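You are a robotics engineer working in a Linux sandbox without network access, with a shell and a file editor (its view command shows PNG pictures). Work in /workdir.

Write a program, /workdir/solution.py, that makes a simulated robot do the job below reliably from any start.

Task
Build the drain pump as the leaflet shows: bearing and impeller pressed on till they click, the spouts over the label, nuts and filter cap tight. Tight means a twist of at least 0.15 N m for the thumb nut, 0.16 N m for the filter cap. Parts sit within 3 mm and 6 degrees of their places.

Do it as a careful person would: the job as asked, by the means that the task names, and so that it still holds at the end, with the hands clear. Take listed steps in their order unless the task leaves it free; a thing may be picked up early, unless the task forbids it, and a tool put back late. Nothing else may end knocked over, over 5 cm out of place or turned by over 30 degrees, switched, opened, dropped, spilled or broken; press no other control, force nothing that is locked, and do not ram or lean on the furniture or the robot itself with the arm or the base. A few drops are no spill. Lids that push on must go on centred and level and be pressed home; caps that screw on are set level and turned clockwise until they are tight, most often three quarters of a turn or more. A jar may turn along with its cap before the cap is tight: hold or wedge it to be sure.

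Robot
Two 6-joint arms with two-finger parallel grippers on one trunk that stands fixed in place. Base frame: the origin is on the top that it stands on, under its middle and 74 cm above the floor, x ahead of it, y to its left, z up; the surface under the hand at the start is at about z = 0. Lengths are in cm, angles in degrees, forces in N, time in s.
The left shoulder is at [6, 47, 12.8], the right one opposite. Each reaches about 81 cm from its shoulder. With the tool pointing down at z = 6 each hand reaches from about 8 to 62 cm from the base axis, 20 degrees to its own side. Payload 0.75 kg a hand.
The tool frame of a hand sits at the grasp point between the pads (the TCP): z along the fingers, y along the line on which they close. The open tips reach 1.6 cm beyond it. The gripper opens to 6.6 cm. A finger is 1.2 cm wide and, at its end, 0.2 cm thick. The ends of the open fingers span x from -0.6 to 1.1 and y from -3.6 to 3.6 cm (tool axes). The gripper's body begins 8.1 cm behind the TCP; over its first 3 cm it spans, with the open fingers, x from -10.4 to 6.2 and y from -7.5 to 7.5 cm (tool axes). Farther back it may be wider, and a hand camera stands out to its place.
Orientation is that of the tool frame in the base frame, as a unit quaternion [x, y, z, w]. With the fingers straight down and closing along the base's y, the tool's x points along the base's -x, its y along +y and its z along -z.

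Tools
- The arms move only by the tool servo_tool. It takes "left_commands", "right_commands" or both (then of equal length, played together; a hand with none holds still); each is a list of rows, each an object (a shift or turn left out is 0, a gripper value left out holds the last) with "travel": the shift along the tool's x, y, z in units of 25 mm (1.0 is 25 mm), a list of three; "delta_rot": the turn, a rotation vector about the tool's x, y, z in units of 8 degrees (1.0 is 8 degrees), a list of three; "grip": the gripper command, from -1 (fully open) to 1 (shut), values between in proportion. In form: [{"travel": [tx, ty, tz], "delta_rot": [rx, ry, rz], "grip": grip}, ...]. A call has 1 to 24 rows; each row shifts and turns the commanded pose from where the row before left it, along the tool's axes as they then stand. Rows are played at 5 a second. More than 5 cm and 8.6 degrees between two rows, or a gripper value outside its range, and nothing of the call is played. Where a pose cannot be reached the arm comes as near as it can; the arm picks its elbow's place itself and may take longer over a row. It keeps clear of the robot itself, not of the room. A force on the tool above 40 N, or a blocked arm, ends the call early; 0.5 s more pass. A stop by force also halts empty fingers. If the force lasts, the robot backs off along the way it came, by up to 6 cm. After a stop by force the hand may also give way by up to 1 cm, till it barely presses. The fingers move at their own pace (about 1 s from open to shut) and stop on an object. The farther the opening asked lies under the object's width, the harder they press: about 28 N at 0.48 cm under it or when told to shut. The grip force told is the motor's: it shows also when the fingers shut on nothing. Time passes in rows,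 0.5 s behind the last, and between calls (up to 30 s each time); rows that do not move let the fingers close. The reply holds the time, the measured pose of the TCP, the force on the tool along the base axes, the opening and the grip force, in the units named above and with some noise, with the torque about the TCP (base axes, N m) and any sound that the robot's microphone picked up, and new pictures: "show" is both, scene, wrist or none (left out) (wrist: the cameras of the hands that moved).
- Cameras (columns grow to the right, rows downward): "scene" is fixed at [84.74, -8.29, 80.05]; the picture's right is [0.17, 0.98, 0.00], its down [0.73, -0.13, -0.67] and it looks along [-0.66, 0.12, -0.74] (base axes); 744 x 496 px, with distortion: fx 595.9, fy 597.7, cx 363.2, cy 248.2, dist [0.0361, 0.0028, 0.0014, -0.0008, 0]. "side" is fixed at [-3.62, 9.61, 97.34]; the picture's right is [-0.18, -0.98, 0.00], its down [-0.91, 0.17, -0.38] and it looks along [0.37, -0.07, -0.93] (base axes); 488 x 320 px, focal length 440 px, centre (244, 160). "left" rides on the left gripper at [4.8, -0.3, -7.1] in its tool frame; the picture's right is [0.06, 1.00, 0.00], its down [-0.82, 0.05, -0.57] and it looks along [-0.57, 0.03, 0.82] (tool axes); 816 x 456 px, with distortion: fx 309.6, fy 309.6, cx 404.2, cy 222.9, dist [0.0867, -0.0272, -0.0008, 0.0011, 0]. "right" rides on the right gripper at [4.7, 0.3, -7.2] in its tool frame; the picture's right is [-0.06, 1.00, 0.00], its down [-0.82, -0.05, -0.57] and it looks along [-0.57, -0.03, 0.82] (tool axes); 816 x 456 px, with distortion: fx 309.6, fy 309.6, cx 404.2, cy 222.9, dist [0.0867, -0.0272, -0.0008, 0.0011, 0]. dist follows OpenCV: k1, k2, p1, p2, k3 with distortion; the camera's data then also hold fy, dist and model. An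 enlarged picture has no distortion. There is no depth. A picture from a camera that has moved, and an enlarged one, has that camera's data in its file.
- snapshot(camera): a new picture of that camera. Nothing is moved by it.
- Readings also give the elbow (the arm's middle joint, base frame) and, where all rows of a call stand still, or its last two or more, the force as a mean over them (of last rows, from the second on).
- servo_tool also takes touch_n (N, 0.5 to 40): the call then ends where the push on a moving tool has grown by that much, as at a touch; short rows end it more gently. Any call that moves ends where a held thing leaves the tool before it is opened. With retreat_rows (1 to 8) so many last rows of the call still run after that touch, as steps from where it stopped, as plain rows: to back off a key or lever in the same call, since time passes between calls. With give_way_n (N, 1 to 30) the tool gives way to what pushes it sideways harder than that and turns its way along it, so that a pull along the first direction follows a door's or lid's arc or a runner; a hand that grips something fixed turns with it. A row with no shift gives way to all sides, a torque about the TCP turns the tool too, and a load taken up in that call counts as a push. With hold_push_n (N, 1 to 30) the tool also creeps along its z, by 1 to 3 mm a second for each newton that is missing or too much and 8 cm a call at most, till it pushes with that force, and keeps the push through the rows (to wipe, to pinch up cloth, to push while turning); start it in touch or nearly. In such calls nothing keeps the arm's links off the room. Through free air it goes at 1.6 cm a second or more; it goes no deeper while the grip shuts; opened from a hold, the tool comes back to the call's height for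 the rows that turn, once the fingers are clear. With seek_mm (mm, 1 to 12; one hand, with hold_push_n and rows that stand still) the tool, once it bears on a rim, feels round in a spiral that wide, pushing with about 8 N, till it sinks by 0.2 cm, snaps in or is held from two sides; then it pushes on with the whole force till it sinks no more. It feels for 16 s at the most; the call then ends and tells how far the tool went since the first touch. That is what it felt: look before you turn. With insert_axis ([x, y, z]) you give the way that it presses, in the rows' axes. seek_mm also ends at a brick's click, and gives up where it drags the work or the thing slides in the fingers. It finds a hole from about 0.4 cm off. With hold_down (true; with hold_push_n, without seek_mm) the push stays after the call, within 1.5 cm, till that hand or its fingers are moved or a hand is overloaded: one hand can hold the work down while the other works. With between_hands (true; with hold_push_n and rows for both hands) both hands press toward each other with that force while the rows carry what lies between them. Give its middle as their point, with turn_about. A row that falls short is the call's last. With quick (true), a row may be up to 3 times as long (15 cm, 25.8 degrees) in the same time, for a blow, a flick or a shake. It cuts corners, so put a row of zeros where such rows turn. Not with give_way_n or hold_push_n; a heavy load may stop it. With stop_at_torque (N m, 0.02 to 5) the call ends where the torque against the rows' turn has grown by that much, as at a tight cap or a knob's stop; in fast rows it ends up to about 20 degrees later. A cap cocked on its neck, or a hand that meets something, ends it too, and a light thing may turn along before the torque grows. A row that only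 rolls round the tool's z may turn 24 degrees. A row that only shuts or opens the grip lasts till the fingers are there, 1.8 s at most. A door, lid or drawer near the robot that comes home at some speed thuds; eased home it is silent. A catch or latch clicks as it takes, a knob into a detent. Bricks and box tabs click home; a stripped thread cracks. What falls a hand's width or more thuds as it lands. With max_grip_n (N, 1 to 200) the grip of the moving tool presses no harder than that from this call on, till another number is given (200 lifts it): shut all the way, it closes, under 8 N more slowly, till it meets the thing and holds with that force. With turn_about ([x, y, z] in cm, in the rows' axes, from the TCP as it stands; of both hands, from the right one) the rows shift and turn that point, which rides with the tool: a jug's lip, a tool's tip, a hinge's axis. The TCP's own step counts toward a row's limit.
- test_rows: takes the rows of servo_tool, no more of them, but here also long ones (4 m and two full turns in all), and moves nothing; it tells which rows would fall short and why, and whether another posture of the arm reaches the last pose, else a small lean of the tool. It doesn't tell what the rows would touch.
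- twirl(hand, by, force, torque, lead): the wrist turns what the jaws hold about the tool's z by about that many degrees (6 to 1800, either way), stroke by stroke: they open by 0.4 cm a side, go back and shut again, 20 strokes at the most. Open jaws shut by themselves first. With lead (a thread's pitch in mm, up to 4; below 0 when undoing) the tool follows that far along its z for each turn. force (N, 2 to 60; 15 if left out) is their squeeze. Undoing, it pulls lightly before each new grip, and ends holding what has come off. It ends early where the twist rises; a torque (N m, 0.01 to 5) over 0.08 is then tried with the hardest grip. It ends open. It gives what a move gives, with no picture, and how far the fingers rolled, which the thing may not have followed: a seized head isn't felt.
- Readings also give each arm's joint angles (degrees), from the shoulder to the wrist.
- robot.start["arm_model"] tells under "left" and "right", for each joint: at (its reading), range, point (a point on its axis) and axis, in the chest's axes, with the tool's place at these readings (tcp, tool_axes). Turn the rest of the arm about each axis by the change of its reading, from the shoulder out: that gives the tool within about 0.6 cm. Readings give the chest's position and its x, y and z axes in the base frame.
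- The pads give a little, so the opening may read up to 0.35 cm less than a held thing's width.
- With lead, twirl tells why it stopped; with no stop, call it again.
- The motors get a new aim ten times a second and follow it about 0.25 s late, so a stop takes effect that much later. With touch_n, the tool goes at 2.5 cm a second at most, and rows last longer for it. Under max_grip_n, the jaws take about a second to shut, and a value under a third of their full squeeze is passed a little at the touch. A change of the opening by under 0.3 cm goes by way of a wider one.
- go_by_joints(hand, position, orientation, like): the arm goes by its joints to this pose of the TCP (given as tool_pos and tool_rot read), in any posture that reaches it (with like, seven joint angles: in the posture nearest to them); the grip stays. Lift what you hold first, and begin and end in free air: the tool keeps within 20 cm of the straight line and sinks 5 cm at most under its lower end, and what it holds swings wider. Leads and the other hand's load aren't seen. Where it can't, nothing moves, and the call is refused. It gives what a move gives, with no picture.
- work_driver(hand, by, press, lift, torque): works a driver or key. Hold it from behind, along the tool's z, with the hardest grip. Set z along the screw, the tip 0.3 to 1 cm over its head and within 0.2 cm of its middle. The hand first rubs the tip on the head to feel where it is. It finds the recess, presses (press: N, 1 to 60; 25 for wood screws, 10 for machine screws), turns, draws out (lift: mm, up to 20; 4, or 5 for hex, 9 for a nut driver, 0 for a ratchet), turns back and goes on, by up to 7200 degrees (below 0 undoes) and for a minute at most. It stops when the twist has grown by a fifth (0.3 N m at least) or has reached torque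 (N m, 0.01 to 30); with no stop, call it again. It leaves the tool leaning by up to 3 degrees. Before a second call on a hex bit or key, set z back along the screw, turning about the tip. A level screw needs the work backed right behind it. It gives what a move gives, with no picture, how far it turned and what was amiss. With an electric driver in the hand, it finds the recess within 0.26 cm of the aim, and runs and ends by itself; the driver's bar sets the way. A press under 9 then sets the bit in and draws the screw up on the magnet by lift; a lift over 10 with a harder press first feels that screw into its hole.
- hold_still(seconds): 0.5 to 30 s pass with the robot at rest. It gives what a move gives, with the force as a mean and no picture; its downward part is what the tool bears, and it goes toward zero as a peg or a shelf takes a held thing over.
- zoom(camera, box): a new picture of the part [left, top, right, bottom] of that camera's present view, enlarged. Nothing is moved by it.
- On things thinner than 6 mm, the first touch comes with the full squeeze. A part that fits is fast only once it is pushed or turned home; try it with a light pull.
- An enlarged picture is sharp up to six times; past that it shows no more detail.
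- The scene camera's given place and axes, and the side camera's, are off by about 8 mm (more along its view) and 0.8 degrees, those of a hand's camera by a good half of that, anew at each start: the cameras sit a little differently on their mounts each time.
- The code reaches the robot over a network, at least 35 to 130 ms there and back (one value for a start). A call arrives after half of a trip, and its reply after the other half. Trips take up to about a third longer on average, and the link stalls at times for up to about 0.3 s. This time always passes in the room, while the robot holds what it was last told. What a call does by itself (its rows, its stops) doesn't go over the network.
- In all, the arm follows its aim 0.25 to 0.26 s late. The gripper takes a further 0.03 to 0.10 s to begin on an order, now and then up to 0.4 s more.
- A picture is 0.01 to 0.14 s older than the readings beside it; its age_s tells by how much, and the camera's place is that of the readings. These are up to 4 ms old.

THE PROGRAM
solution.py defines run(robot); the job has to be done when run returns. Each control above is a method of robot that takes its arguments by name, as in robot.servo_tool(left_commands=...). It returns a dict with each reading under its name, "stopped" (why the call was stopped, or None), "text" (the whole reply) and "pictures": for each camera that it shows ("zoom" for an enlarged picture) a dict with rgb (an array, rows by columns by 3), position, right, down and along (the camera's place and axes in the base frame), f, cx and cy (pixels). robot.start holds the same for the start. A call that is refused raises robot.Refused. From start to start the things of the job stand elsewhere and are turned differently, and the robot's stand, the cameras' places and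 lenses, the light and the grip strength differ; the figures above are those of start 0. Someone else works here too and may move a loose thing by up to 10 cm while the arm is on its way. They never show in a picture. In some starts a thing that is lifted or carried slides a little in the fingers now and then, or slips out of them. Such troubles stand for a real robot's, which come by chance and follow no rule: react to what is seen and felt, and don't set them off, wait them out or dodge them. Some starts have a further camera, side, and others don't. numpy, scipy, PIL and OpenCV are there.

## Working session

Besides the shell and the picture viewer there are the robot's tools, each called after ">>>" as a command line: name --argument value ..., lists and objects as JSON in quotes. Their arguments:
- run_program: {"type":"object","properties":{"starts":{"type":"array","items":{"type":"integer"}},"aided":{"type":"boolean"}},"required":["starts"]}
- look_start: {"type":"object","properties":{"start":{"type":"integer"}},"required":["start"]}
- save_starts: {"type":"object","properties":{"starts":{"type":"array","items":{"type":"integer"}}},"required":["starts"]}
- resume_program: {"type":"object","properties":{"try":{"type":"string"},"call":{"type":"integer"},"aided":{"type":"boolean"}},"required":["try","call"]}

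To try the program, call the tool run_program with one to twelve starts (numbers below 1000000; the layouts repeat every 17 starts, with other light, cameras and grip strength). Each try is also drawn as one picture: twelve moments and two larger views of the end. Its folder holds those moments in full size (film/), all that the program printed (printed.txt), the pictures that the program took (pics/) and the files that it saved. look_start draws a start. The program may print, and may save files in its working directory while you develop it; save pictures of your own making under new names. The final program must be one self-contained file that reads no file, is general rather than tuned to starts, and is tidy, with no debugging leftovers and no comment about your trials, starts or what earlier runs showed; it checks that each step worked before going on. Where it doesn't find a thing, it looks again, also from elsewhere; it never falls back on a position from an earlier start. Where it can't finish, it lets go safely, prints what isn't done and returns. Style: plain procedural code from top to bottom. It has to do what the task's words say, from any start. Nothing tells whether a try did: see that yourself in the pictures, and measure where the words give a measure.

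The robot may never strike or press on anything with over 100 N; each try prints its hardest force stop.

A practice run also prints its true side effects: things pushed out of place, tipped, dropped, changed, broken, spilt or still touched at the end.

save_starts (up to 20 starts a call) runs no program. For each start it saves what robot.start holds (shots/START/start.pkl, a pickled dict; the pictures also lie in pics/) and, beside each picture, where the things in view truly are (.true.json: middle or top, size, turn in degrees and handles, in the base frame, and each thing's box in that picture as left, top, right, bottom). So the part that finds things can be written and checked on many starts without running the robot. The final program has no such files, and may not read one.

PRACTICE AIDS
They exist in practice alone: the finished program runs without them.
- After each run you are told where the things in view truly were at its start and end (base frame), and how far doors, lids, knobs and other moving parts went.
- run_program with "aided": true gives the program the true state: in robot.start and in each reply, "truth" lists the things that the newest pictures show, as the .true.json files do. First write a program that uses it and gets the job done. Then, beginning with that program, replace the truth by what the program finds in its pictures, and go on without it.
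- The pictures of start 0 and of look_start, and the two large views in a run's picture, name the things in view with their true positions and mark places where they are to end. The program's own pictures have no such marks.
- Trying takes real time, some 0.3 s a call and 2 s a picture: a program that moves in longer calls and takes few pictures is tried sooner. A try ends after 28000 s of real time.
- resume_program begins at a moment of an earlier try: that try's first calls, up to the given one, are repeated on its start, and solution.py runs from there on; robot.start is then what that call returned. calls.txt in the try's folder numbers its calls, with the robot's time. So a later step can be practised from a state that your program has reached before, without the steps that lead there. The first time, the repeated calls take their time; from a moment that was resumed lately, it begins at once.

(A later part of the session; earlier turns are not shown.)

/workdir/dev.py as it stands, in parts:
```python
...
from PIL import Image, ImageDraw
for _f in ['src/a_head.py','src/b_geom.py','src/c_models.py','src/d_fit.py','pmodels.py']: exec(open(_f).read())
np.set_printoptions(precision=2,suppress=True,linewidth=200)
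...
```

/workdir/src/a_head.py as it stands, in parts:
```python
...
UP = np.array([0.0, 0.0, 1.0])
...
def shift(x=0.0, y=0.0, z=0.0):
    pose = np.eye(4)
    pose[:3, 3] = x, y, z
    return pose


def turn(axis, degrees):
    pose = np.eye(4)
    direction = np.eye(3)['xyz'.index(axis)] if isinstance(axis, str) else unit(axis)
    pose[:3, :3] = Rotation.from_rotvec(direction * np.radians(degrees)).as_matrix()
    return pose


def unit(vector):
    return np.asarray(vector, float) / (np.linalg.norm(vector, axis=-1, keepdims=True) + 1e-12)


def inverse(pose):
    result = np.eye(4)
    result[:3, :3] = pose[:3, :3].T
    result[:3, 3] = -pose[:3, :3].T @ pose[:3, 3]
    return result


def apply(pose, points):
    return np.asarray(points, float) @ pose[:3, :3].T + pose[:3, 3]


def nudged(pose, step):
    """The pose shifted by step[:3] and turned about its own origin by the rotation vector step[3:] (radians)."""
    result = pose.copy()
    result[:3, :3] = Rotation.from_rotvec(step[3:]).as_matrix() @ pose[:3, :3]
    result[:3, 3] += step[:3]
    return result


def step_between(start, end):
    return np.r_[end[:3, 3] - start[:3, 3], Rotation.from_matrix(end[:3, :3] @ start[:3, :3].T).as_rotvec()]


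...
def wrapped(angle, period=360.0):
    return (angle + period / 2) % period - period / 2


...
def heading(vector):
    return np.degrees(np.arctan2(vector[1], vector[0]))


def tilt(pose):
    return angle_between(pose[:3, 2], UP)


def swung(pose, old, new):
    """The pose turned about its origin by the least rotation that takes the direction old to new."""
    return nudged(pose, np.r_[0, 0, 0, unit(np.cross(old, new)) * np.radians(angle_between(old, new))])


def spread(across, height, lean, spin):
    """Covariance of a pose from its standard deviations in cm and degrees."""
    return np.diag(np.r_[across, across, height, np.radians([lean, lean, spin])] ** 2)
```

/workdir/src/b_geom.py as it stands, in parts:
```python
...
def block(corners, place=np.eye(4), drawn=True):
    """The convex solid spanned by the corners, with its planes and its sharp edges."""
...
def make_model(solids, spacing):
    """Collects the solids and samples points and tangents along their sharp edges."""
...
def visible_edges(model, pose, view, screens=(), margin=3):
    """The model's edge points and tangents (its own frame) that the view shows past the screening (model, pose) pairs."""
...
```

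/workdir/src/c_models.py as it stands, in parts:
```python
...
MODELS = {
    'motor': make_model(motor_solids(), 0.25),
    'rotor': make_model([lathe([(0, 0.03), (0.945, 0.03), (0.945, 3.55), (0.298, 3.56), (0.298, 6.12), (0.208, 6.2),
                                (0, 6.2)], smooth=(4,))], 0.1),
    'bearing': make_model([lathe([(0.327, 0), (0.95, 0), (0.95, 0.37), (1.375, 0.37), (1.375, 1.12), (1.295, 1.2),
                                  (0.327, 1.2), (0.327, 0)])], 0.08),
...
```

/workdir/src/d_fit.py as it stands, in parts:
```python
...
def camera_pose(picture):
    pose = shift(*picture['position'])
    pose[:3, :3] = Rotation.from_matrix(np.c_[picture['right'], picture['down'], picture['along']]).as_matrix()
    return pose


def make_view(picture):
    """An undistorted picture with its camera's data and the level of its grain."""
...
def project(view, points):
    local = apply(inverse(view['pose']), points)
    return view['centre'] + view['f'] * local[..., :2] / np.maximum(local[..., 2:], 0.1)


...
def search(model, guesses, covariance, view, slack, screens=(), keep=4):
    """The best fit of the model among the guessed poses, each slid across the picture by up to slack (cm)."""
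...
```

```bash
cd /workdir
cat >> src/c_models.py <<'EOF'
TIP = np.array([0.3, 0.0, 1.6])


def finger_corners(gap, side, length):
    """A finger's near and far, inner and outer corners at a length behind its tip, in the tool frame."""
    return [(x, side * (gap / 2 + y), TIP[2] - length) for x in (TIP[0] + 0.515 + 0.19 * length, TIP[0] - 0.515 - 0.355 * length)
            for y in (0.097 * length, 0.08 + 0.47 * length)]


def finger_outline(gap):
    """The finger edges that stand out against the board in the hand's own camera."""
    edges = []
    for side in (-1, 1):
        tip, back = np.array(finger_corners(gap, side, 0)), np.array(finger_corners(gap, side, 3))
        edges += [(tip[0], tip[2]), (tip[1], back[1]), (tip[2], back[2])]
    return make_model([{'edges': edges}], 0.1) | {'solids': []}


def finger_screen(gap):
    """What the fingers hide from the hand's own camera."""
    solids = []
    for side in (-1, 1):
        solids.append(block(finger_corners(gap - 0.08, side, -0.06) + finger_corners(gap, side, 7.5), shift(x=0.03), False))
        solids.append(block([(x, side * (gap / 2 + y), z) for x, z in ((1.5, -2.0), (2.6, -3.6), (2.6, -7.5), (-2, -7.5))
                             for y in (0.5, 5)], drawn=False))
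    return make_model(solids, 1)


EOF
cat > src/e_arm.py <<'EOF'
# ---------------------------------------------------------------- the arms

UPPER_ARM, ELBOW_KINK, FOREARM, HAND_LENGTH = 30.585, 11.227, 30.0, 19.97
JOINT_LOW = np.array([-170, -98, 24, -85, 12, -166])
JOINT_HIGH = np.array([170, 66, 172, 85, 122, 166])
STICKING = np.array([0.3, 0.55, 0.33, 0.12, 0.05, 0.25])
DOWN = np.diag([-1.0, 1.0, -1.0, 1.0])


def call(job, tool, **arguments):
    """Calls a tool of the robot and keeps its readings."""
    reply = getattr(job['robot'], tool)(**arguments)
    job['readings'].update({key: value for key, value in reply.items() if key != 'pictures'})
    return reply


def reading(arm, name):
    return arm['job']['readings'][f"{arm['name']}_{name}"]


def read_pose(arm):
    pose = shift(*reading(arm, 'tool_pos'))
    pose[:3, :3] = Rotation.from_quat(reading(arm, 'tool_rot')).as_matrix()
    return pose


def make_arm(job, name):
    """An arm's state; 'errors' holds its six joint offsets and the six errors of its camera's mount."""
    start = job['robot'].start
    picture = start['pictures'].get(name) or call(job, 'snapshot', camera=name)['pictures'][name]
    links = start['arm_model'][name]
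    arm = {'job': job, 'name': name, 'sense': np.sign(links['axis'][0][2]), 'errors': np.zeros(12), 'lag': np.zeros(6),
           'shoulder': np.add(start['chest position'], links['point'][1]), 'held': None, 'hold': None,
           'lens': {key: make_view(picture)[key] for key in ('f', 'centre', 'size')}}
    arm['mount'] = inverse(read_pose(arm)) @ camera_pose(picture)
    return arm


def chain(arm, joints):
    """The tool's pose at these joint angles, and a point on and the direction of each joint's axis."""
    sense = arm['sense']
    links = [('z', sense, 0, 0), ('y', 1, ELBOW_KINK, UPPER_ARM), ('y', 1, -ELBOW_KINK, FOREARM),
             ('z', sense, 0, 0), ('y', 1, 0, 0), ('z', sense, 0, HAND_LENGTH)]
    pose, axes = shift(*arm['shoulder']), []
    for (axis, sign, zero, length), angle in zip(links, joints):
        axes.append((pose[:3, 3], sign * pose[:3, 'xyz'.index(axis)]))
        pose = pose @ turn(axis, sign * angle + zero) @ shift(z=length)
    return pose, axes


def solve_joints(arm, pose):
    """The joint angles for a pose; beyond its reach the arm is left straight."""
    wrist = pose[:3, 3] - HAND_LENGTH * pose[:3, 2] - arm['shoulder']
    bend = np.arccos(np.clip((wrist @ wrist - UPPER_ARM ** 2 - FOREARM ** 2) / (2 * UPPER_ARM * FOREARM), -1, 1))
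    lean = (np.arctan2(np.hypot(*wrist[:2]), wrist[2])
            - np.arctan2(FOREARM * np.sin(bend), UPPER_ARM + FOREARM * np.cos(bend)))
    rest = (turn('z', heading(wrist)) @ turn('y', np.degrees(lean + bend)))[:3, :3].T @ pose[:3, :3]
    return np.array([arm['sense'] * heading(wrist), np.degrees(lean) - ELBOW_KINK, np.degrees(bend) + ELBOW_KINK,
                     arm['sense'] * heading(rest[:, 2]), np.degrees(np.arccos(np.clip(rest[2, 2], -1, 1))),
                     arm['sense'] * heading([-rest[2, 0], rest[2, 1]])])


def joints_of(arm):
    """The true joint angles: the readings with the calibrated offsets."""
    return solve_joints(arm, read_pose(arm)) + arm['errors'][:6]


def tool_pose(arm):
    return chain(arm, joints_of(arm))[0]


def reaches(arm, pose):
    true = solve_joints(arm, pose)
    read = true - arm['errors'][:6]
    return bool(true[2] >= JOINT_LOW[2] and np.all(read >= JOINT_LOW) and np.all(read <= JOINT_HIGH))


def grip_for(gap):
    return float(np.clip(1 - gap / 3.3, -1, 1))


def play(arm, aims, gap=None, rest=0, **options):
    """Plays the steps between successive joint aims as rows; gives the last reply."""
    poses = [chain(arm, aim - arm['errors'][:6])[0] for aim in aims]
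    rows = []
    for before, after in zip(poses, poses[1:]):
        step = step_between(np.eye(4), inverse(before) @ after)
        pieces = int(max(np.linalg.norm(step[:3]) / 4.9, np.degrees(np.linalg.norm(step[3:])) / 8.5)) + 1
        rows += [{'travel': (step[:3] / pieces / 2.5).tolist(), 'delta_rot': (np.degrees(step[3:]) / pieces / 8).tolist()}
                 for _ in range(pieces)]
    rows += [{} for _ in range(rest)]
    if gap is not None:
        rows[0]['grip'] = grip_for(gap)
    for first in range(0, len(rows), 24):
        reply = call(arm['job'], 'servo_tool', **{arm['name'] + '_commands': rows[first:first + 24]}, **options)
        if reply['stopped']:
            break
    return reply


def drive(arm, path, **options):
    """Moves through the joint angles, aiming past each by what the joint's friction holds back."""
    last, lag = joints_of(arm), arm['lag']
    aims = [last + lag]
    for joints in path:
        lag = np.clip(lag + 12 * (joints - last), -STICKING, STICKING)
        aims.append(joints + lag)
        last = joints
    reply = play(arm, aims, **options)
    arm['lag'] = lag
    return reply


def path_through(arm, poses, pace):
    """Joint angles along straight lines through the poses, at most pace (cm) apart and slowing toward each."""
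    joints, path = joints_of(arm), []
    for pose in poses:
        start, goal = chain(arm, joints)[0], solve_joints(arm, pose)
        swing = max(np.abs(goal - joints).max(), np.degrees(np.linalg.norm(step_between(start, pose)[3:])))
        count = int(np.ceil(max(np.linalg.norm(pose[:3, 3] - start[:3, 3]) / pace, swing / 7.5, 1)))
        for share in np.r_[np.arange(1, count), count - 0.3, count] / count:
            between = chain(arm, joints + share * (goal - joints))[0]
            between[:3, 3] = start[:3, 3] + share * (pose[:3, 3] - start[:3, 3])
            straight, rounded = solve_joints(arm, between), joints + share * (goal - joints)
            path.append(straight if reaches(arm, between) and np.abs(straight - rounded).max() < 40 else rounded)
        joints = goal
    return path


def move(arm, *poses, pace=3.0, **options):
    return drive(arm, path_through(arm, poses, pace), **options)


def settle(arm, pose, within=0.3, tries=3):
    """Repeats a move in free air until the soft joints have come near enough."""
    for _ in range(tries):
        miss = step_between(tool_pose(arm), pose)
        if np.linalg.norm(miss[:3]) < within and np.degrees(np.linalg.norm(miss[3:])) < 3 * within:
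            return
        drive(arm, [solve_joints(arm, pose)], rest=1)


def lowered(arm, joints, point, height):
    """The joint angles after the shoulder alone has brought a point of the tool to a height."""
    joints = joints.copy()
    for _ in range(3):
        pose, axes = chain(arm, joints)
        place = apply(pose, point)
        joints[1] += np.degrees((height - place[2]) / np.cross(axes[1][1], place - axes[1][0])[2])
    return joints


def trim(arm, point, target, within=0.04, tries=7):
    """Turns waist and elbow, the finest joints, until lowering the shoulder would land a point of the tool on the target."""
    for attempt in range(tries + 1):
        joints = joints_of(arm)
        landings = [apply(chain(arm, lowered(arm, joints + change, point, target[2]))[0], point)[:2]
                    for change in (np.zeros(6), np.eye(6)[0], np.eye(6)[2])]
        miss = target[:2] - landings[0]
        if np.linalg.norm(miss) < within * (1 + attempt / 6) or attempt == tries:
            return np.linalg.norm(miss)
        slopes = np.c_[landings[1] - landings[0], landings[2] - landings[0]]
        change = np.linalg.solve(slopes, miss)
        change[np.abs(change) * np.linalg.norm(slopes, axis=0) < 0.6 * within] = 0
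        joints[[0, 2]] += np.clip(0.85 * change, -2, 2)
        drive(arm, [joints], rest=1)


def set_gap(arm, gap, **options):
    """Opens or shuts the fingers; gives the opening that they came to."""
    call(arm['job'], 'servo_tool', **{arm['name'] + '_commands': [{'grip': grip_for(gap)}, {}]}, **options)
    return reading(arm, 'finger_gap')


EOF
python3 - <<'EOF'
s=open('src/a_head.py').read()
a=s.index('def turn(');b=s.index('def unit(')
s=s[:a]+'''def turn(axis, degrees):
    i, j = {'x': (1, 2), 'y': (2, 0), 'z': (0, 1)}[axis]
    pose = np.eye(4)
    pose[i, i] = pose[j, j] = np.cos(np.radians(degrees))
    pose[j, i] = np.sin(np.radians(degrees))
    pose[i, j] = -pose[j, i]
    return pose


'''+s[b:]
open('src/a_head.py','w').write(s)
EOF
cat > src/f_see.py <<'EOF'
# ---------------------------------------------------------------- measuring parts and calibrating the arms on them

BOARD_TOP = 0.9
BOARD_EDGE = 19.5
ARM_ERRORS = np.r_[1.5, 0.7, 0.7, 3.5, 2.5, 3.0, [0.5] * 3, np.radians([0.45] * 3)]


def eye_of(arm, read_joints):
    """The camera's true pose, and the twist (point, turn, shift) that each of the arm's errors gives it."""
    tool, axes = chain(arm, read_joints + arm['errors'][:6])
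    eye = tool @ nudged(arm['mount'], arm['errors'][6:])
    twists = [(point, np.radians(axis), np.zeros(3)) for point, axis in axes]
    twists += [(eye[:3, 3], np.zeros(3), axis) for axis in tool[:3, :3].T]
    twists += [(eye[:3, 3], axis, np.zeros(3)) for axis in tool[:3, :3].T]
    return tool, eye, np.array(twists)


def error_slopes(twists, place):
    """How a thing seen at this place moves with each of the arm's errors."""
    return np.c_[np.cross(twists[:, 1], place - twists[:, 0]) + twists[:, 2], twists[:, 1]].T


def make_part(kind, pose, doubt):
    part = {'kind': kind, 'model': MODELS[kind], 'fitted': False}
    move_mark(part, pose, doubt)
    return part


def move_mark(part, pose, doubt):
    """Starts a new landmark for a part that has been found, or may have moved, within doubt (cm) of a pose."""
    part['mark'] = {'kind': part['kind'], 'pose': pose, 'doubt': doubt, 'column': None}


def pose_of(part):
    return part['mark']['pose']


def adjust(job):
    """Finds the arms' errors and the landmarks' poses that agree best with all sightings."""
    arms, marks = job['arms'], job['marks']
    size = 24 + 6 * len(marks)
    for round_ in range(5):
        normal, pull = np.zeros((size, size)), np.zeros(size)
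        terms = [(np.arange(12) + 12 * k, np.eye(12), arm['errors'], np.diag(ARM_ERRORS ** -2.0), np.inf)
                 for k, arm in enumerate(arms)]
        for mark in marks:
            pose, columns = mark['pose'], np.arange(6) + mark['column']
            terms.append((columns, np.eye(6), np.zeros(6), np.linalg.inv(spread(30, 30, 60, 60)), np.inf))
            if mark['kind'] != 'ring' and pose[0, 3] > BOARD_EDGE:
                miss = np.r_[pose[2, 3] - BOARD_TOP, np.cross(UP, pose[:3, 2])[:2]]
                terms.append((columns[2:5], np.eye(3), miss, np.diag([0.06, 0.003, 0.003]) ** -2.0 * np.eye(3)
                              if False else np.diag(np.array([0.06, 0.003, 0.003]) ** -2.0), 4.0 if round_ else 400.0))
        for arm, joints, mark, seen, information in job['sightings']:
            tool, eye, twists = eye_of(arm, joints)
            slopes, axes = error_slopes(twists, (eye @ seen)[:3, 3]), np.kron(np.eye(2), eye[:3, :3])
            columns = np.arange(12) + 12 * (arm is arms[1])
            if mark is None:
                columns, slopes, miss = columns[6:], slopes[:, 6:], step_between(tool, eye @ seen)
            else:
                columns, slopes = np.r_[columns, np.arange(6) + mark['column']], np.c_[slopes, -np.eye(6)]
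                miss = step_between(mark['pose'], eye @ seen)
            terms.append((columns, slopes, miss, axes @ information @ axes.T, 12.0 if round_ else 1000.0))
        for columns, slopes, miss, information, tolerance in terms:
            weighted = slopes.T @ information / (1 + miss @ information @ miss / tolerance)
            normal[np.ix_(columns, columns)] += weighted @ slopes
            pull[columns] -= weighted @ miss
        step = np.linalg.solve(normal, pull)
        for k, arm in enumerate(arms):
            arm['errors'] = arm['errors'] + step[12 * k:12 * k + 12]
        for mark in marks:
            mark['pose'] = nudged(mark['pose'], step[mark['column']:mark['column'] + 6])
    job['covariance'] = np.linalg.inv(normal)


def note_sighting(arm, view, mark, fit):
    """Adds a fit of a landmark (or, with no mark, of the arm's own fingers) to the sightings."""
    job = arm['job']
    if mark is not None and mark['column'] is None:
        mark['column'], mark['pose'] = 24 + 6 * len(job['marks']), fit['pose']
        job['marks'].append(mark)
    ray = fit['pose'][:3, 3] - view['pose'][:3, 3]
    noise = spread(0.03, 0.03, 0.25, 0.2) if mark is None or mark['kind'] in ('motor', 'housing') else spread(0.04, 0.04, 1, 1)
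    noise[:3, :3] += 0.006 ** 2 * np.outer(ray, ray)
    information = np.linalg.inv(np.linalg.inv(fit['information'] + 1e-3 * np.eye(6)) + noise)
    axes = np.kron(np.eye(2), view['pose'][:3, :3])
    job['sightings'].append((arm, view['joints'], mark, inverse(view['pose']) @ fit['pose'], axes.T @ information @ axes))
    adjust(job)


def doubt_about(arm, mark):
    """Covariance of where the arm's camera will find a landmark."""
    job = arm['job']
    slopes = error_slopes(eye_of(arm, joints_of(arm) - arm['errors'][:6])[2], mark['pose'][:3, 3])
    columns = np.arange(12) + 12 * (arm is job['arms'][1])
    own = spread(0.15, 0.15, 0.7, 0.7)
    if mark['column'] is None:
        level = mark['pose'][0, 3] > BOARD_EDGE + 1.5
        own = spread(mark['doubt'], 0.15 if level else 0.5, 0.7 if level else 8, 3 + 3 * mark['doubt'])
    else:
        columns, slopes = np.r_[columns, np.arange(6) + mark['column']], np.c_[slopes, -np.eye(6)]
    return own + slopes @ job['covariance'][np.ix_(columns, columns)] @ slopes.T


def hand_view(arm, picture):
    """A picture of the hand's camera, with the calibrated pose of the camera and the fingers as a screen."""
    view = make_view(picture)
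    view['joints'] = solve_joints(arm, view['pose'] @ inverse(arm['mount']))
    view['tool'], view['pose'], _ = eye_of(arm, view['joints'])
    view['screens'] = [(finger_screen(reading(arm, 'finger_gap')), view['tool'])]
    return view


def close_up(arm, points, margin):
    """An enlarged picture of the points with a margin (cm) round them."""
    lens = arm['lens'] | {'pose': tool_pose(arm) @ nudged(arm['mount'], arm['errors'][6:])}
    pixels = np.clip(project(lens, points), 0, lens['size'])
    border = margin * lens['f'] / np.linalg.norm(points.mean(axis=0) - lens['pose'][:3, 3])
    low, high = np.maximum(pixels.min(axis=0) - border, 0), np.minimum(pixels.max(axis=0) + border, lens['size'])
    half = lens['size'] * np.clip(((high - low) / lens['size']).max(), 1 / 5, 0.9) / 2
    middle = np.clip((low + high) / 2, half, lens['size'] - half)
    frame = [int(round(value)) for value in (*(middle - half), *(middle + half))]
    return hand_view(arm, call(arm['job'], 'zoom', camera=arm['name'], box=frame)['pictures']['zoom'])


def calibrate_fingers(arm):
    """Finds the camera's place on the hand from where it shows the fingers."""
    found = 0
    for gap in (2.4, 5.5):
        model = finger_outline(set_gap(arm, gap))
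        view = close_up(arm, apply(tool_pose(arm), [TIP + (0, 3.6, 0), TIP - (0, 3.6, 0)]), 1.8)
        view['screens'] = []
        fit = search(model, [view['tool'] @ shift(z=z) for z in (0, -0.6, 0.6)], spread(0.6, 0.6, 0.6, 0.6), view, 1.6)
        trace('fingers', view, [(model, fit['pose'])], fit)
        if fit['score'] > 0.6:
            note_sighting(arm, view, None, fit)
            found += 1
    return found


def screens_near(job, part):
    """The models and poses of the other things that may hide some of a part."""
    screens = [(arm['held']['model'], tool_pose(arm) @ arm['hold']) for arm in job['arms'] if arm['held']]
    return screens + [(other['model'], pose_of(other)) for other in loose_parts(job)
                      if other is not part and np.linalg.norm(pose_of(other)[:2, 3] - pose_of(part)[:2, 3]) < 14]


def loose_parts(job):
    return [part for part in job['parts'] if not part['fitted'] and all(arm['held'] is not part for arm in job['arms'])]


def look(arm, part, view=None):
    """Measures a part from where the hand stands; tells whether it was found near where it was expected."""
    mark, model = part['mark'], part['model']
    covariance = doubt_about(arm, mark)
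    slack = float(np.clip(2.5 * np.sqrt(np.linalg.eigvalsh(covariance[:3, :3])[-1]), 0.6, 5))
    view = view or close_up(arm, apply(mark['pose'], model['points']), 0.7 * slack + 0.3)
    spins = [0]
    if mark['column'] is None and SYMMETRY[part['kind']] and mark['doubt'] > 0.5:
        spins = [0, -5, 5, -10, 10] if SYMMETRY[part['kind']] == 360 else np.arange(0, SYMMETRY[part['kind']], 10)
    guesses = [mark['pose'] @ turn('z', spin) for spin in spins]
    lean = np.degrees(np.sqrt(covariance[3, 3] + covariance[4, 4]))
    if lean > 3:
        guesses += [nudged(guess, np.radians([0, 0, 0, x, y, 0])) for guess in guesses[:3]
                    for x, y in ((5, 0), (-5, 0), (0, 5), (0, -5))]
    fit = search(model, guesses, covariance, view, slack, screens_near(arm['job'], part))
    trace(part['kind'], view, [(model, fit['pose'])], fit, mark['pose'])
    if fit['score'] < 0.42 or fit['count'] < 60:
        return False
    if mark['column'] is not None and np.linalg.norm(fit['pose'][:3, 3] - mark['pose'][:3, 3]) > slack:
        move_mark(part, fit['pose'], 0.3)
    note_sighting(arm, view, part['mark'], fit)
    return True


def look_at_held(arm, view=None, slack=0.5):
    """Measures how the part sits in the fingers; tells whether it was found there."""
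    model = arm['held']['model']
    view = view or close_up(arm, apply(tool_pose(arm) @ arm['hold'], model['points']), 0.6)
    expected = view['tool'] @ arm['hold']
    guesses = [view['tool'] @ shift(*TIP) @ turn('y', angle) @ shift(*-TIP) @ arm['hold'] for angle in (0, -5, 5)]
    fit = search(model, guesses, spread(0.3, 0.3, 4, 4), view, slack)
    trace('held ' + arm['held']['kind'], view, [(model, fit['pose'])], fit, expected)
    if fit['score'] < 0.4 or fit['count'] < 40:
        return False
    arm['hold'] = inverse(view['tool']) @ fit['pose']
    return True


EOF
python3 - <<'EOF'
s=open('src/f_see.py').read()
s=s.replace("""np.diag([0.06, 0.003, 0.003]) ** -2.0 * np.eye(3)
                              if False else np.diag(np.array([0.06, 0.003, 0.003]) ** -2.0), 4.0""","""np.diag([300.0, 1e5, 1e5]), 4.0""")
open('src/f_see.py','w').write(s)
s=open('src/c_models.py').read()
s=s.replace("TIP = np.array","""SYMMETRY = {'motor': 360, 'rotor': 0, 'bearing': 0, 'impeller': 90, 'ring': 0, 'housing': 360, 'nut': 0, 'filter': 180,
            'cap': 180}
TIP = np.array""").replace("}\n\n\nSYMM","}\nSYMM")
open('src/c_models.py','w').write(s)
EOF
cat > src/trace.py <<'EOF'
# ---- dev only
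import pickle, os, time as _time
np.set_printoptions(precision=2, suppress=True, linewidth=220)
_T = {'n': 0, 'job': None, 'calls': 0, 't0': _time.time()}
_NAMES = {'pump motor': 'motor', 'magnet rotor': 'rotor', 'brass bearing': 'bearing', 'impeller': 'impeller', 'seal ring': 'ring', 'pump housing': 'housing', 'thumb nut': 'nut', 'fluff filter': 'filter', 'filter cap': 'cap'}
_DEG = np.array([1, 1, 1, 57.3, 57.3, 57.3])
def truth_pose(t):
    n = _NAMES[t['name']]
    return shift(t['centre'][0], t['centre'][1], max(t['foot_top_z'][0], 0.5)) @ turn('z', t['yaw']) @ shift(y={'motor': -1.1, 'housing': 0.1}.get(n, 0))
def log(*a):
    print('[%d %.0fs]' % (_T['calls'], _T['job']['readings'].get('time_s', 0) if _T['job'] else 0), *[('%.2f' % x if isinstance(x, float) else x) for x in a], flush=True)
def trace(name, view, items, fit=None, expected=None):
    _T['n'] += 1
    text = '%03d %s' % (_T['n'], name)
    if fit: text += ' s=%.2f n=%d' % (fit['score'], fit['count'])
    log(' #' + text, *((fit['pose'][:3, 3], 'tilt %.1f' % tilt(fit['pose'])) if fit else ()), *(('d', step_between(expected, fit['pose']) * _DEG) if expected is not None else ()))
    os.makedirs('tr', exist_ok=True)
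    pts = []
    for k, (m, p) in enumerate(items):
        pts.append(project(view, apply(p, visible_edges(m, p, view, view['screens'])[0])))
    ok, jpg = cv2.imencode('.jpg', view['image'].astype('uint8'), [cv2.IMWRITE_JPEG_QUALITY, 96, cv2.IMWRITE_JPEG_SAMPLING_FACTOR, cv2.IMWRITE_JPEG_SAMPLING_FACTOR_444])
    with open('trace.pkl', 'ab') as f:
        pickle.dump({'n': _T['n'], 'text': text, 'name': name, 'jpg': jpg, 'pts': pts, 'poses': [p for m, p in items], 'expected': expected, 'fit': fit,
                     'gap': _T.get('gap'), 'view': {k: v for k, v in view.items() if k not in ('image', 'fields', 'screens', 'arm', 'colours')}}, f)
_call0, _hand_view0 = call, hand_view
def hand_view(arm, picture):
    _T['gap'] = reading(arm, 'finger_gap')
    return _hand_view0(arm, picture)
def call(job, tool, **a):
    _T['job'] = job; _T['calls'] += 1
    r = _call0(job, tool, **a)
    extra = [l for l in r['text'].split('\n') if not l.startswith(('left_', 'right_', 'time_s', 'chest', 'left joints', 'right joints')) and 'times; it has' not in l]
    if extra or r['stopped']: log('   !', tool, r['stopped'], extra)
    return r
def tell(arm, text=''):
    p = tool_pose(arm); h = p @ arm['hold'] if arm['held'] else p @ shift(*TIP) @ DOWN
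    log('  ', text, arm['name'], h[:3, 3], 'axis', h[:2, 2] * 57.3, 'gap', reading(arm, 'finger_gap'), 'gf', reading(arm, 'gripper_force'), 'F', reading(arm, 'force'), 'T', reading(arm, 'wrist_torque'), 'q', joints_of(arm).round(1))
def truth(job, *kinds):
    for t in job['readings'].get('truth', []):
        if _NAMES.get(t['name']) in kinds: log('   TRUTH', t['name'], t['centre'], t['yaw'], t['tilt'], t['foot_top_z'])
def checkpoint(job, name):
    robot = job.pop('robot')
    with open('ck_%s_%d.pkl' % (name, _T['calls']), 'wb') as f: pickle.dump((job, _T['calls'], _T['n']), f)
    job['robot'] = robot
    log('CHECKPOINT', name, 'real %.0f cpu %.0f' % (_time.time() - _T['t0'], _time.process_time()))
EOF
cat > tv.py <<'EOF'
# tv.py rundir n1 n2 ... : sheet of traced views -> pics/m.png   (env C cols, S scale, RAW=1 no overlay)
import sys,pickle,os,cv2,numpy as np
from PIL import Image,ImageDraw
def traces(d):
    out={}
    with open(d+'/trace.pkl','rb') as f:
        while True:
            try: t=pickle.load(f)
            except Exception: return out
            out[t['n']]=t
if __name__=='__main__':
    ims=[]
    for a in sys.argv[1:]:
        if not a.isdigit(): T=traces(a if '/' in a else 'runs/'+a); continue
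        t=T[int(a)]; im=np.ascontiguousarray((255*(cv2.imdecode(t['jpg'],1)/255.)**float(os.environ.get('G',.6))).astype('uint8'))
        for k,P in enumerate(t['pts'] if not os.environ.get('RAW') else []):
            for x,y in P: cv2.circle(im,(int(round(x*8)),int(round(y*8))),8,[(255,0,255),(0,255,255),(255,255,0),(255,80,0)][k%4],-1,cv2.LINE_AA,3)
        im=Image.fromarray(im)
        if 'tool' in t['view']: im=im.rotate(180)
        sc=float(os.environ.get('S',.6)); im=im.resize((int(im.width*sc),int(im.height*sc)),Image.LANCZOS)
        ImageDraw.Draw(im).text((3,3),t['text'],fill=(255,255,0),font_size=13); ims.append(im)
    cols=min(len(ims),int(os.environ.get('C',3))); w=max(i.width for i in ims);h=max(i.height for i in ims)
    M=Image.new('RGB',(w*cols,h*((len(ims)+cols-1)//cols)))
    for k,i in enumerate(ims): M.paste(i,(w*(k%cols),h*(k//cols)))
    M.save('pics/m.png')
EOF
cat > exp/e1.py <<'EOF'
def start_job(robot):
    job = {'robot': robot, 'readings': {k: v for k, v in robot.start.items() if k != 'pictures'}, 'marks': [], 'sightings': [], 'parts': []}
    job['arms'] = [make_arm(job, name) for name in ('left', 'right')]
    adjust(job); _T['job'] = job
    return job
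def over(place, yaw, z): return shift(place[0], place[1], z) @ turn('z', yaw) @ DOWN
def run(robot):
    job = start_job(robot); L, R = job['arms']
    for t in robot.start['truth']:
        if t['name'] in _NAMES: job['parts'].append(make_part(_NAMES[t['name']], truth_pose(t), 1.0))
    P = {p['kind']: p for p in job['parts']}; motor = P['motor']
    for arm in (R, L):
        move(arm, shift(36, -32 * arm['sense'], 17) @ turn('y', 20) @ DOWN, rest=1); calibrate_fingers(arm); set_gap(arm, 6.6)
    for arm in (R, L):
        m = pose_of(motor)[:3, 3]; az = heading(m - arm['shoulder'])
        for dy, z in ((0, 18), (-80, 15), (80, 15)):
            move(arm, over(pose_of(motor)[:3, 3], az + dy, z), rest=1); look(arm, motor); log(arm['errors'] * np.r_[[1] * 6, _DEG], pose_of(motor)[:3, 3])
        if arm is R: move(arm, shift(m[0], m[1] - 20, 15) @ turn('z', 90) @ turn('y', -35) @ DOWN)
    truth(job, 'motor')
    def watch(name):
        v = close_up(R, apply(pose_of(motor), [(0, 0, 3), (0, 0, 10)]), 1); trace(name, v, [])
        truth(job, 'motor', name)
    arm = L
    for kind, tipz, opening, entry, seat in (('rotor', 5.2, 2.5, 4.59, 0.3), ('bearing', 0.45, 4.2, 6.6, 4.22), ('impeller', 0.6, 3.2, 6.6, 5.4)):
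        part = P[kind]; p = pose_of(part)[:3, 3]; az = heading(p - arm['shoulder'])
        move(arm, over(p, az, 18), over(p, az, 9 + tipz), gap=opening, rest=1); look(arm, part)
        if kind == 'impeller': az += wrapped(heading(pose_of(part)[:3, 0]) + 45 - az, 90)
        def grasp(): return over(pose_of(part)[:3, 3], az, pose_of(part)[2, 3] + tipz) @ shift(*-TIP)
        move(arm, shift(z=2.5) @ grasp(), rest=1); look(arm, part); truth(job, kind)
        move(arm, shift(z=0.6) @ grasp(), pace=1, rest=1); tell(arm, 'pre'); tgt = apply(grasp(), TIP); log(tgt)
        log('trim', trim(arm, TIP, tgt, 0.07)); 
        for i in range(3):
            drive(arm, [lowered(arm, joints_of(arm), TIP, tgt[2])], rest=1); tell(arm, 'down')
            if abs(apply(tool_pose(arm), TIP)[2] - tgt[2]) < .12: break
        set_gap(arm, 0); tell(arm, 'shut')
        arm['held'], arm['hold'] = part, inverse(tool_pose(arm)) @ pose_of(part)
        move(arm, shift(z=4) @ tool_pose(arm), rest=1); look_at_held(arm); log('hold', step_between(DOWN, arm['hold']) * _DEG); tell(arm, 'lifted'); truth(job, kind)
        m = pose_of(motor); maz = heading(m[:3, 3] - arm['shoulder']); maz += wrapped(heading(m[:3, 1]) - maz, 120)
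        def at(z):
            t = over(pose_of(motor)[:3, 3], maz, 0); h = t @ arm['hold']; h = swung(h, h[:3, 2], UP); h[:3, 3] = apply(pose_of(motor), (0, 0, z))
            return h @ inverse(arm['hold'])
        t = tool_pose(arm); t[2, 3] = at(10.8)[2, 3]
        move(arm, t, at(10.8), at(entry + 2), rest=1); look(arm, motor); look_at_held(arm)
        move(arm, at(entry + .7), pace=1, rest=1); tell(arm, 'hover'); settle(arm, at(entry + .7)); tell(arm, 'hover')
        tgt = apply(pose_of(motor), (0, 0, entry)); log(tgt, 'trim', trim(arm, arm['hold'][:3, 3], tgt)); tell(arm, 'trimmed'); watch(kind)
        drive(arm, [lowered(arm, joints_of(arm), arm['hold'][:3, 3], tgt[2] - d) for d in (-.2, .1, .4, .6)], rest=1); tell(arm, 'entered'); watch(kind)
        move(arm, at(seat - .5), pace=.5, rest=1); tell(arm, 'seated'); watch(kind)
        for i in range(1 if kind == 'rotor' else 6):
            q = joints_of(arm); play(arm, [q, lowered(arm, q, TIP, apply(tool_pose(arm), TIP)[2] - .7)], rest=2); tell(arm, 'press')
        watch(kind); look_at_held(arm)
        q = joints_of(arm); play(arm, [q, lowered(arm, q, TIP, apply(tool_pose(arm), TIP)[2] + .7 * (i + 1) + .5)], rest=2); tell(arm, 'relax')
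        set_gap(arm, reading(arm, 'finger_gap') + .7); arm['held'] = None; part['fitted'] = True
        t = tool_pose(arm); t[2, 3] = 14; move(arm, t, pace=1.5); set_gap(arm, 6.6); watch(kind)
        move_mark(motor, pose_of(motor), .3); look(arm, motor); checkpoint(job, kind)
EOF
cat src/[a-f]_*.py src/trace.py exp/e1.py > solution.py; python3 -c "import solution"
```

```text
(no output)
```

>>> run_program --starts '[0]' --aided true

```text
start 0: the program ran to its end; ended at 163 s after 137 calls; force stops 2, the hardest at 40 N; side effects: none; picture: runs/006_start0/film.png
truly, at the start (base frame, cm): pump motor middle [27.2, 5.6, 5.6], turned 97.0 degrees; magnet rotor middle [27.6, 18.1, 4.0], turned -60.0 degrees; seal ring middle [34.3, 19.2, 2.0], turned -89.0 degrees; pump housing middle [40.6, -14.3, 4.7], turned -84.0 degrees; fluff filter middle [16.7, 34.2, 3.5], turned 163.0 degrees; brass bearing middle [34.7, 26.0, 1.5], turned 25.0 degrees; impeller middle [41.0, 19.5, 1.7], turned 29.0 degrees; thumb nut middle [22.3, -32.2, 1.7], turned 97.0 degrees; thumb nut middle [37.9, -3.2, 1.7], turned 132.0 degrees; thumb nut middle [16.9, -24.1, 1.7], turned 46.0 degrees; filter cap middle [24.1, -7.9, 2.9], turned -147.0 degrees; drain pump kit board middle [43.1, 0.8, 0.9], turned -89.0 degrees; leaflet middle [60.2, 1.1, 14.2], turned -89.0 degrees
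truly, at the end (base frame, cm): pump motor middle [27.5, 5.1, 5.6], turned 98.0 degrees; magnet rotor middle [28.6, 5.3, 4.6], turned -55.0 degrees; seal ring middle [34.3, 19.2, 2.0], turned -89.0 degrees; pump housing middle [40.6, -14.3, 4.7], turned -84.0 degrees; fluff filter middle [16.7, 34.2, 3.5], turned 163.0 degrees; brass bearing middle [30.3, -5.6, 1.5], turned 105.0 degrees; impeller middle [28.6, 5.3, 7.2], turned -4.0 degrees; thumb nut middle [22.3, -32.2, 1.7], turned 97.0 degrees; thumb nut middle [37.9, -3.2, 1.7], turned 132.0 degrees; thumb nut middle [16.9, -24.1, 1.7], turned 46.0 degrees; filter cap middle [24.1, -7.9, 2.9], turned -147.0 degrees; drain pump kit board middle [43.1, 0.8, 0.9], turned -89.0 degrees; leaflet middle [60.2, 1.1, 14.2], turned -89.0 degrees
125 152s]    ! servo_tool None ['stops so far: 1, the hardest at 40 N']
[125 152s]    press left [28.43  5.64  6.29] axis [-0.47 -0.09] gap 1.48 gf 27.90 F [-4.1, 6.1, 21.2] T [0.19, 0.08, 0.0] q [61.9 25.7 80.9 -1.1 72.8 10.5]
[126 154s]    ! servo_tool None ['stops so far: 1, the hardest at 40 N']
[126 154s]    press left [28.44  5.64  6.29] axis [-0.47 -0.09] gap 1.44 gf 27.80 F [-6.1, 12.9, 27.6] T [0.07, -0.05, 0.01] q [61.9 25.7 80.9 -1.1 72.8 10.4]
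[127 155s]    ! servo_tool None ['stops so far: 1, the hardest at 40 N']
[127 155s]    press left [28.45  5.62  6.29] axis [-0.31 -0.29] gap 1.44 gf 28.40 F [-7.3, 15.6, 32.1] T [0.07, 0.03, -0.03] q [61.9 26.  80.5 -1.  73.2 10.4]
[128 156s]    ! servo_tool stopped in row 3 (left hand): the force on the tool passed its limit at 40 N (the readings are from after the stop); the commanded pose is now the measured one ['stops so far: 2, the hardest at 40 N', 'stopped in row 3 (left hand): the force on the tool passed its limit at 40 N (the readings are from after the stop); the commanded pose is now the measured one']
[128 156s]    press left [28.45  5.62  6.33] axis [-0.36 -0.39] gap 1.44 gf 28.20 F [-0.3, 1.3, 2.8] T [-0.07, 0.05, -0.02] q [62.  26.  80.4 -1.1 73.4 10.5]
[129 157s]    ! servo_tool None ['stops so far: 2, the hardest at 40 N']
[129 157s]    press left [28.45  5.61  6.33] axis [-0.36 -0.39] gap 1.44 gf 27.70 F [-3.0, 4.4, 6.9] T [0.04, 0.08, 0.04] q [62.  26.  80.4 -1.1 73.4 10.5]
[130 157s]  #043 impeller
[130 157s]    TRUTH pump motor [27.3, 5.4, 5.6] 97.00 0 [0.9, 10.2]
[130 157s]    TRUTH impeller [28.4, 5.5, 7.2] -8.00 1 [6.4, 8.1]
[131 157s]  #044 held impeller s=0.66 n=314 [28.39  5.66  6.35] tilt 1.2 d [-0.02  0.04  0.02  0.92  0.61  0.02]
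[132 159s]    ! servo_tool None ['stops so far: 2, the hardest at 40 N']
[132 159s]    relax left [28.49  5.51  9.38] axis [-1.36  1.9 ] gap 1.44 gf 28.10 F [3.7, -6.8, -2.5] T [0.12, 0.08, 0.0] q [61.9 22.1 80.8 -1.  73.3 10.4]
[133 160s]    ! servo_tool None ['stops so far: 2, the hardest at 40 N']
[134 161s]    ! servo_tool None ['stops so far: 2, the hardest at 40 N']
[135 163s]    ! servo_tool None ['stops so far: 2, the hardest at 40 N']
[136 163s]  #045 impeller
[136 163s]    TRUTH pump motor [27.5, 5.1, 5.6] 98.00 0 [0.9, 10.2]
[136 163s]    TRUTH impeller [28.6, 5.3, 7.2] -4.00 0 [6.4, 8.0]
[137 163s]  #046 motor s=0.62 n=637 [28.49  5.44  0.87] tilt 0.1 d [ 0.17 -0.33 -0.02  0.02 -0.03  0.38]
[137 163s] CHECKPOINT impeller real 368 cpu 7
```

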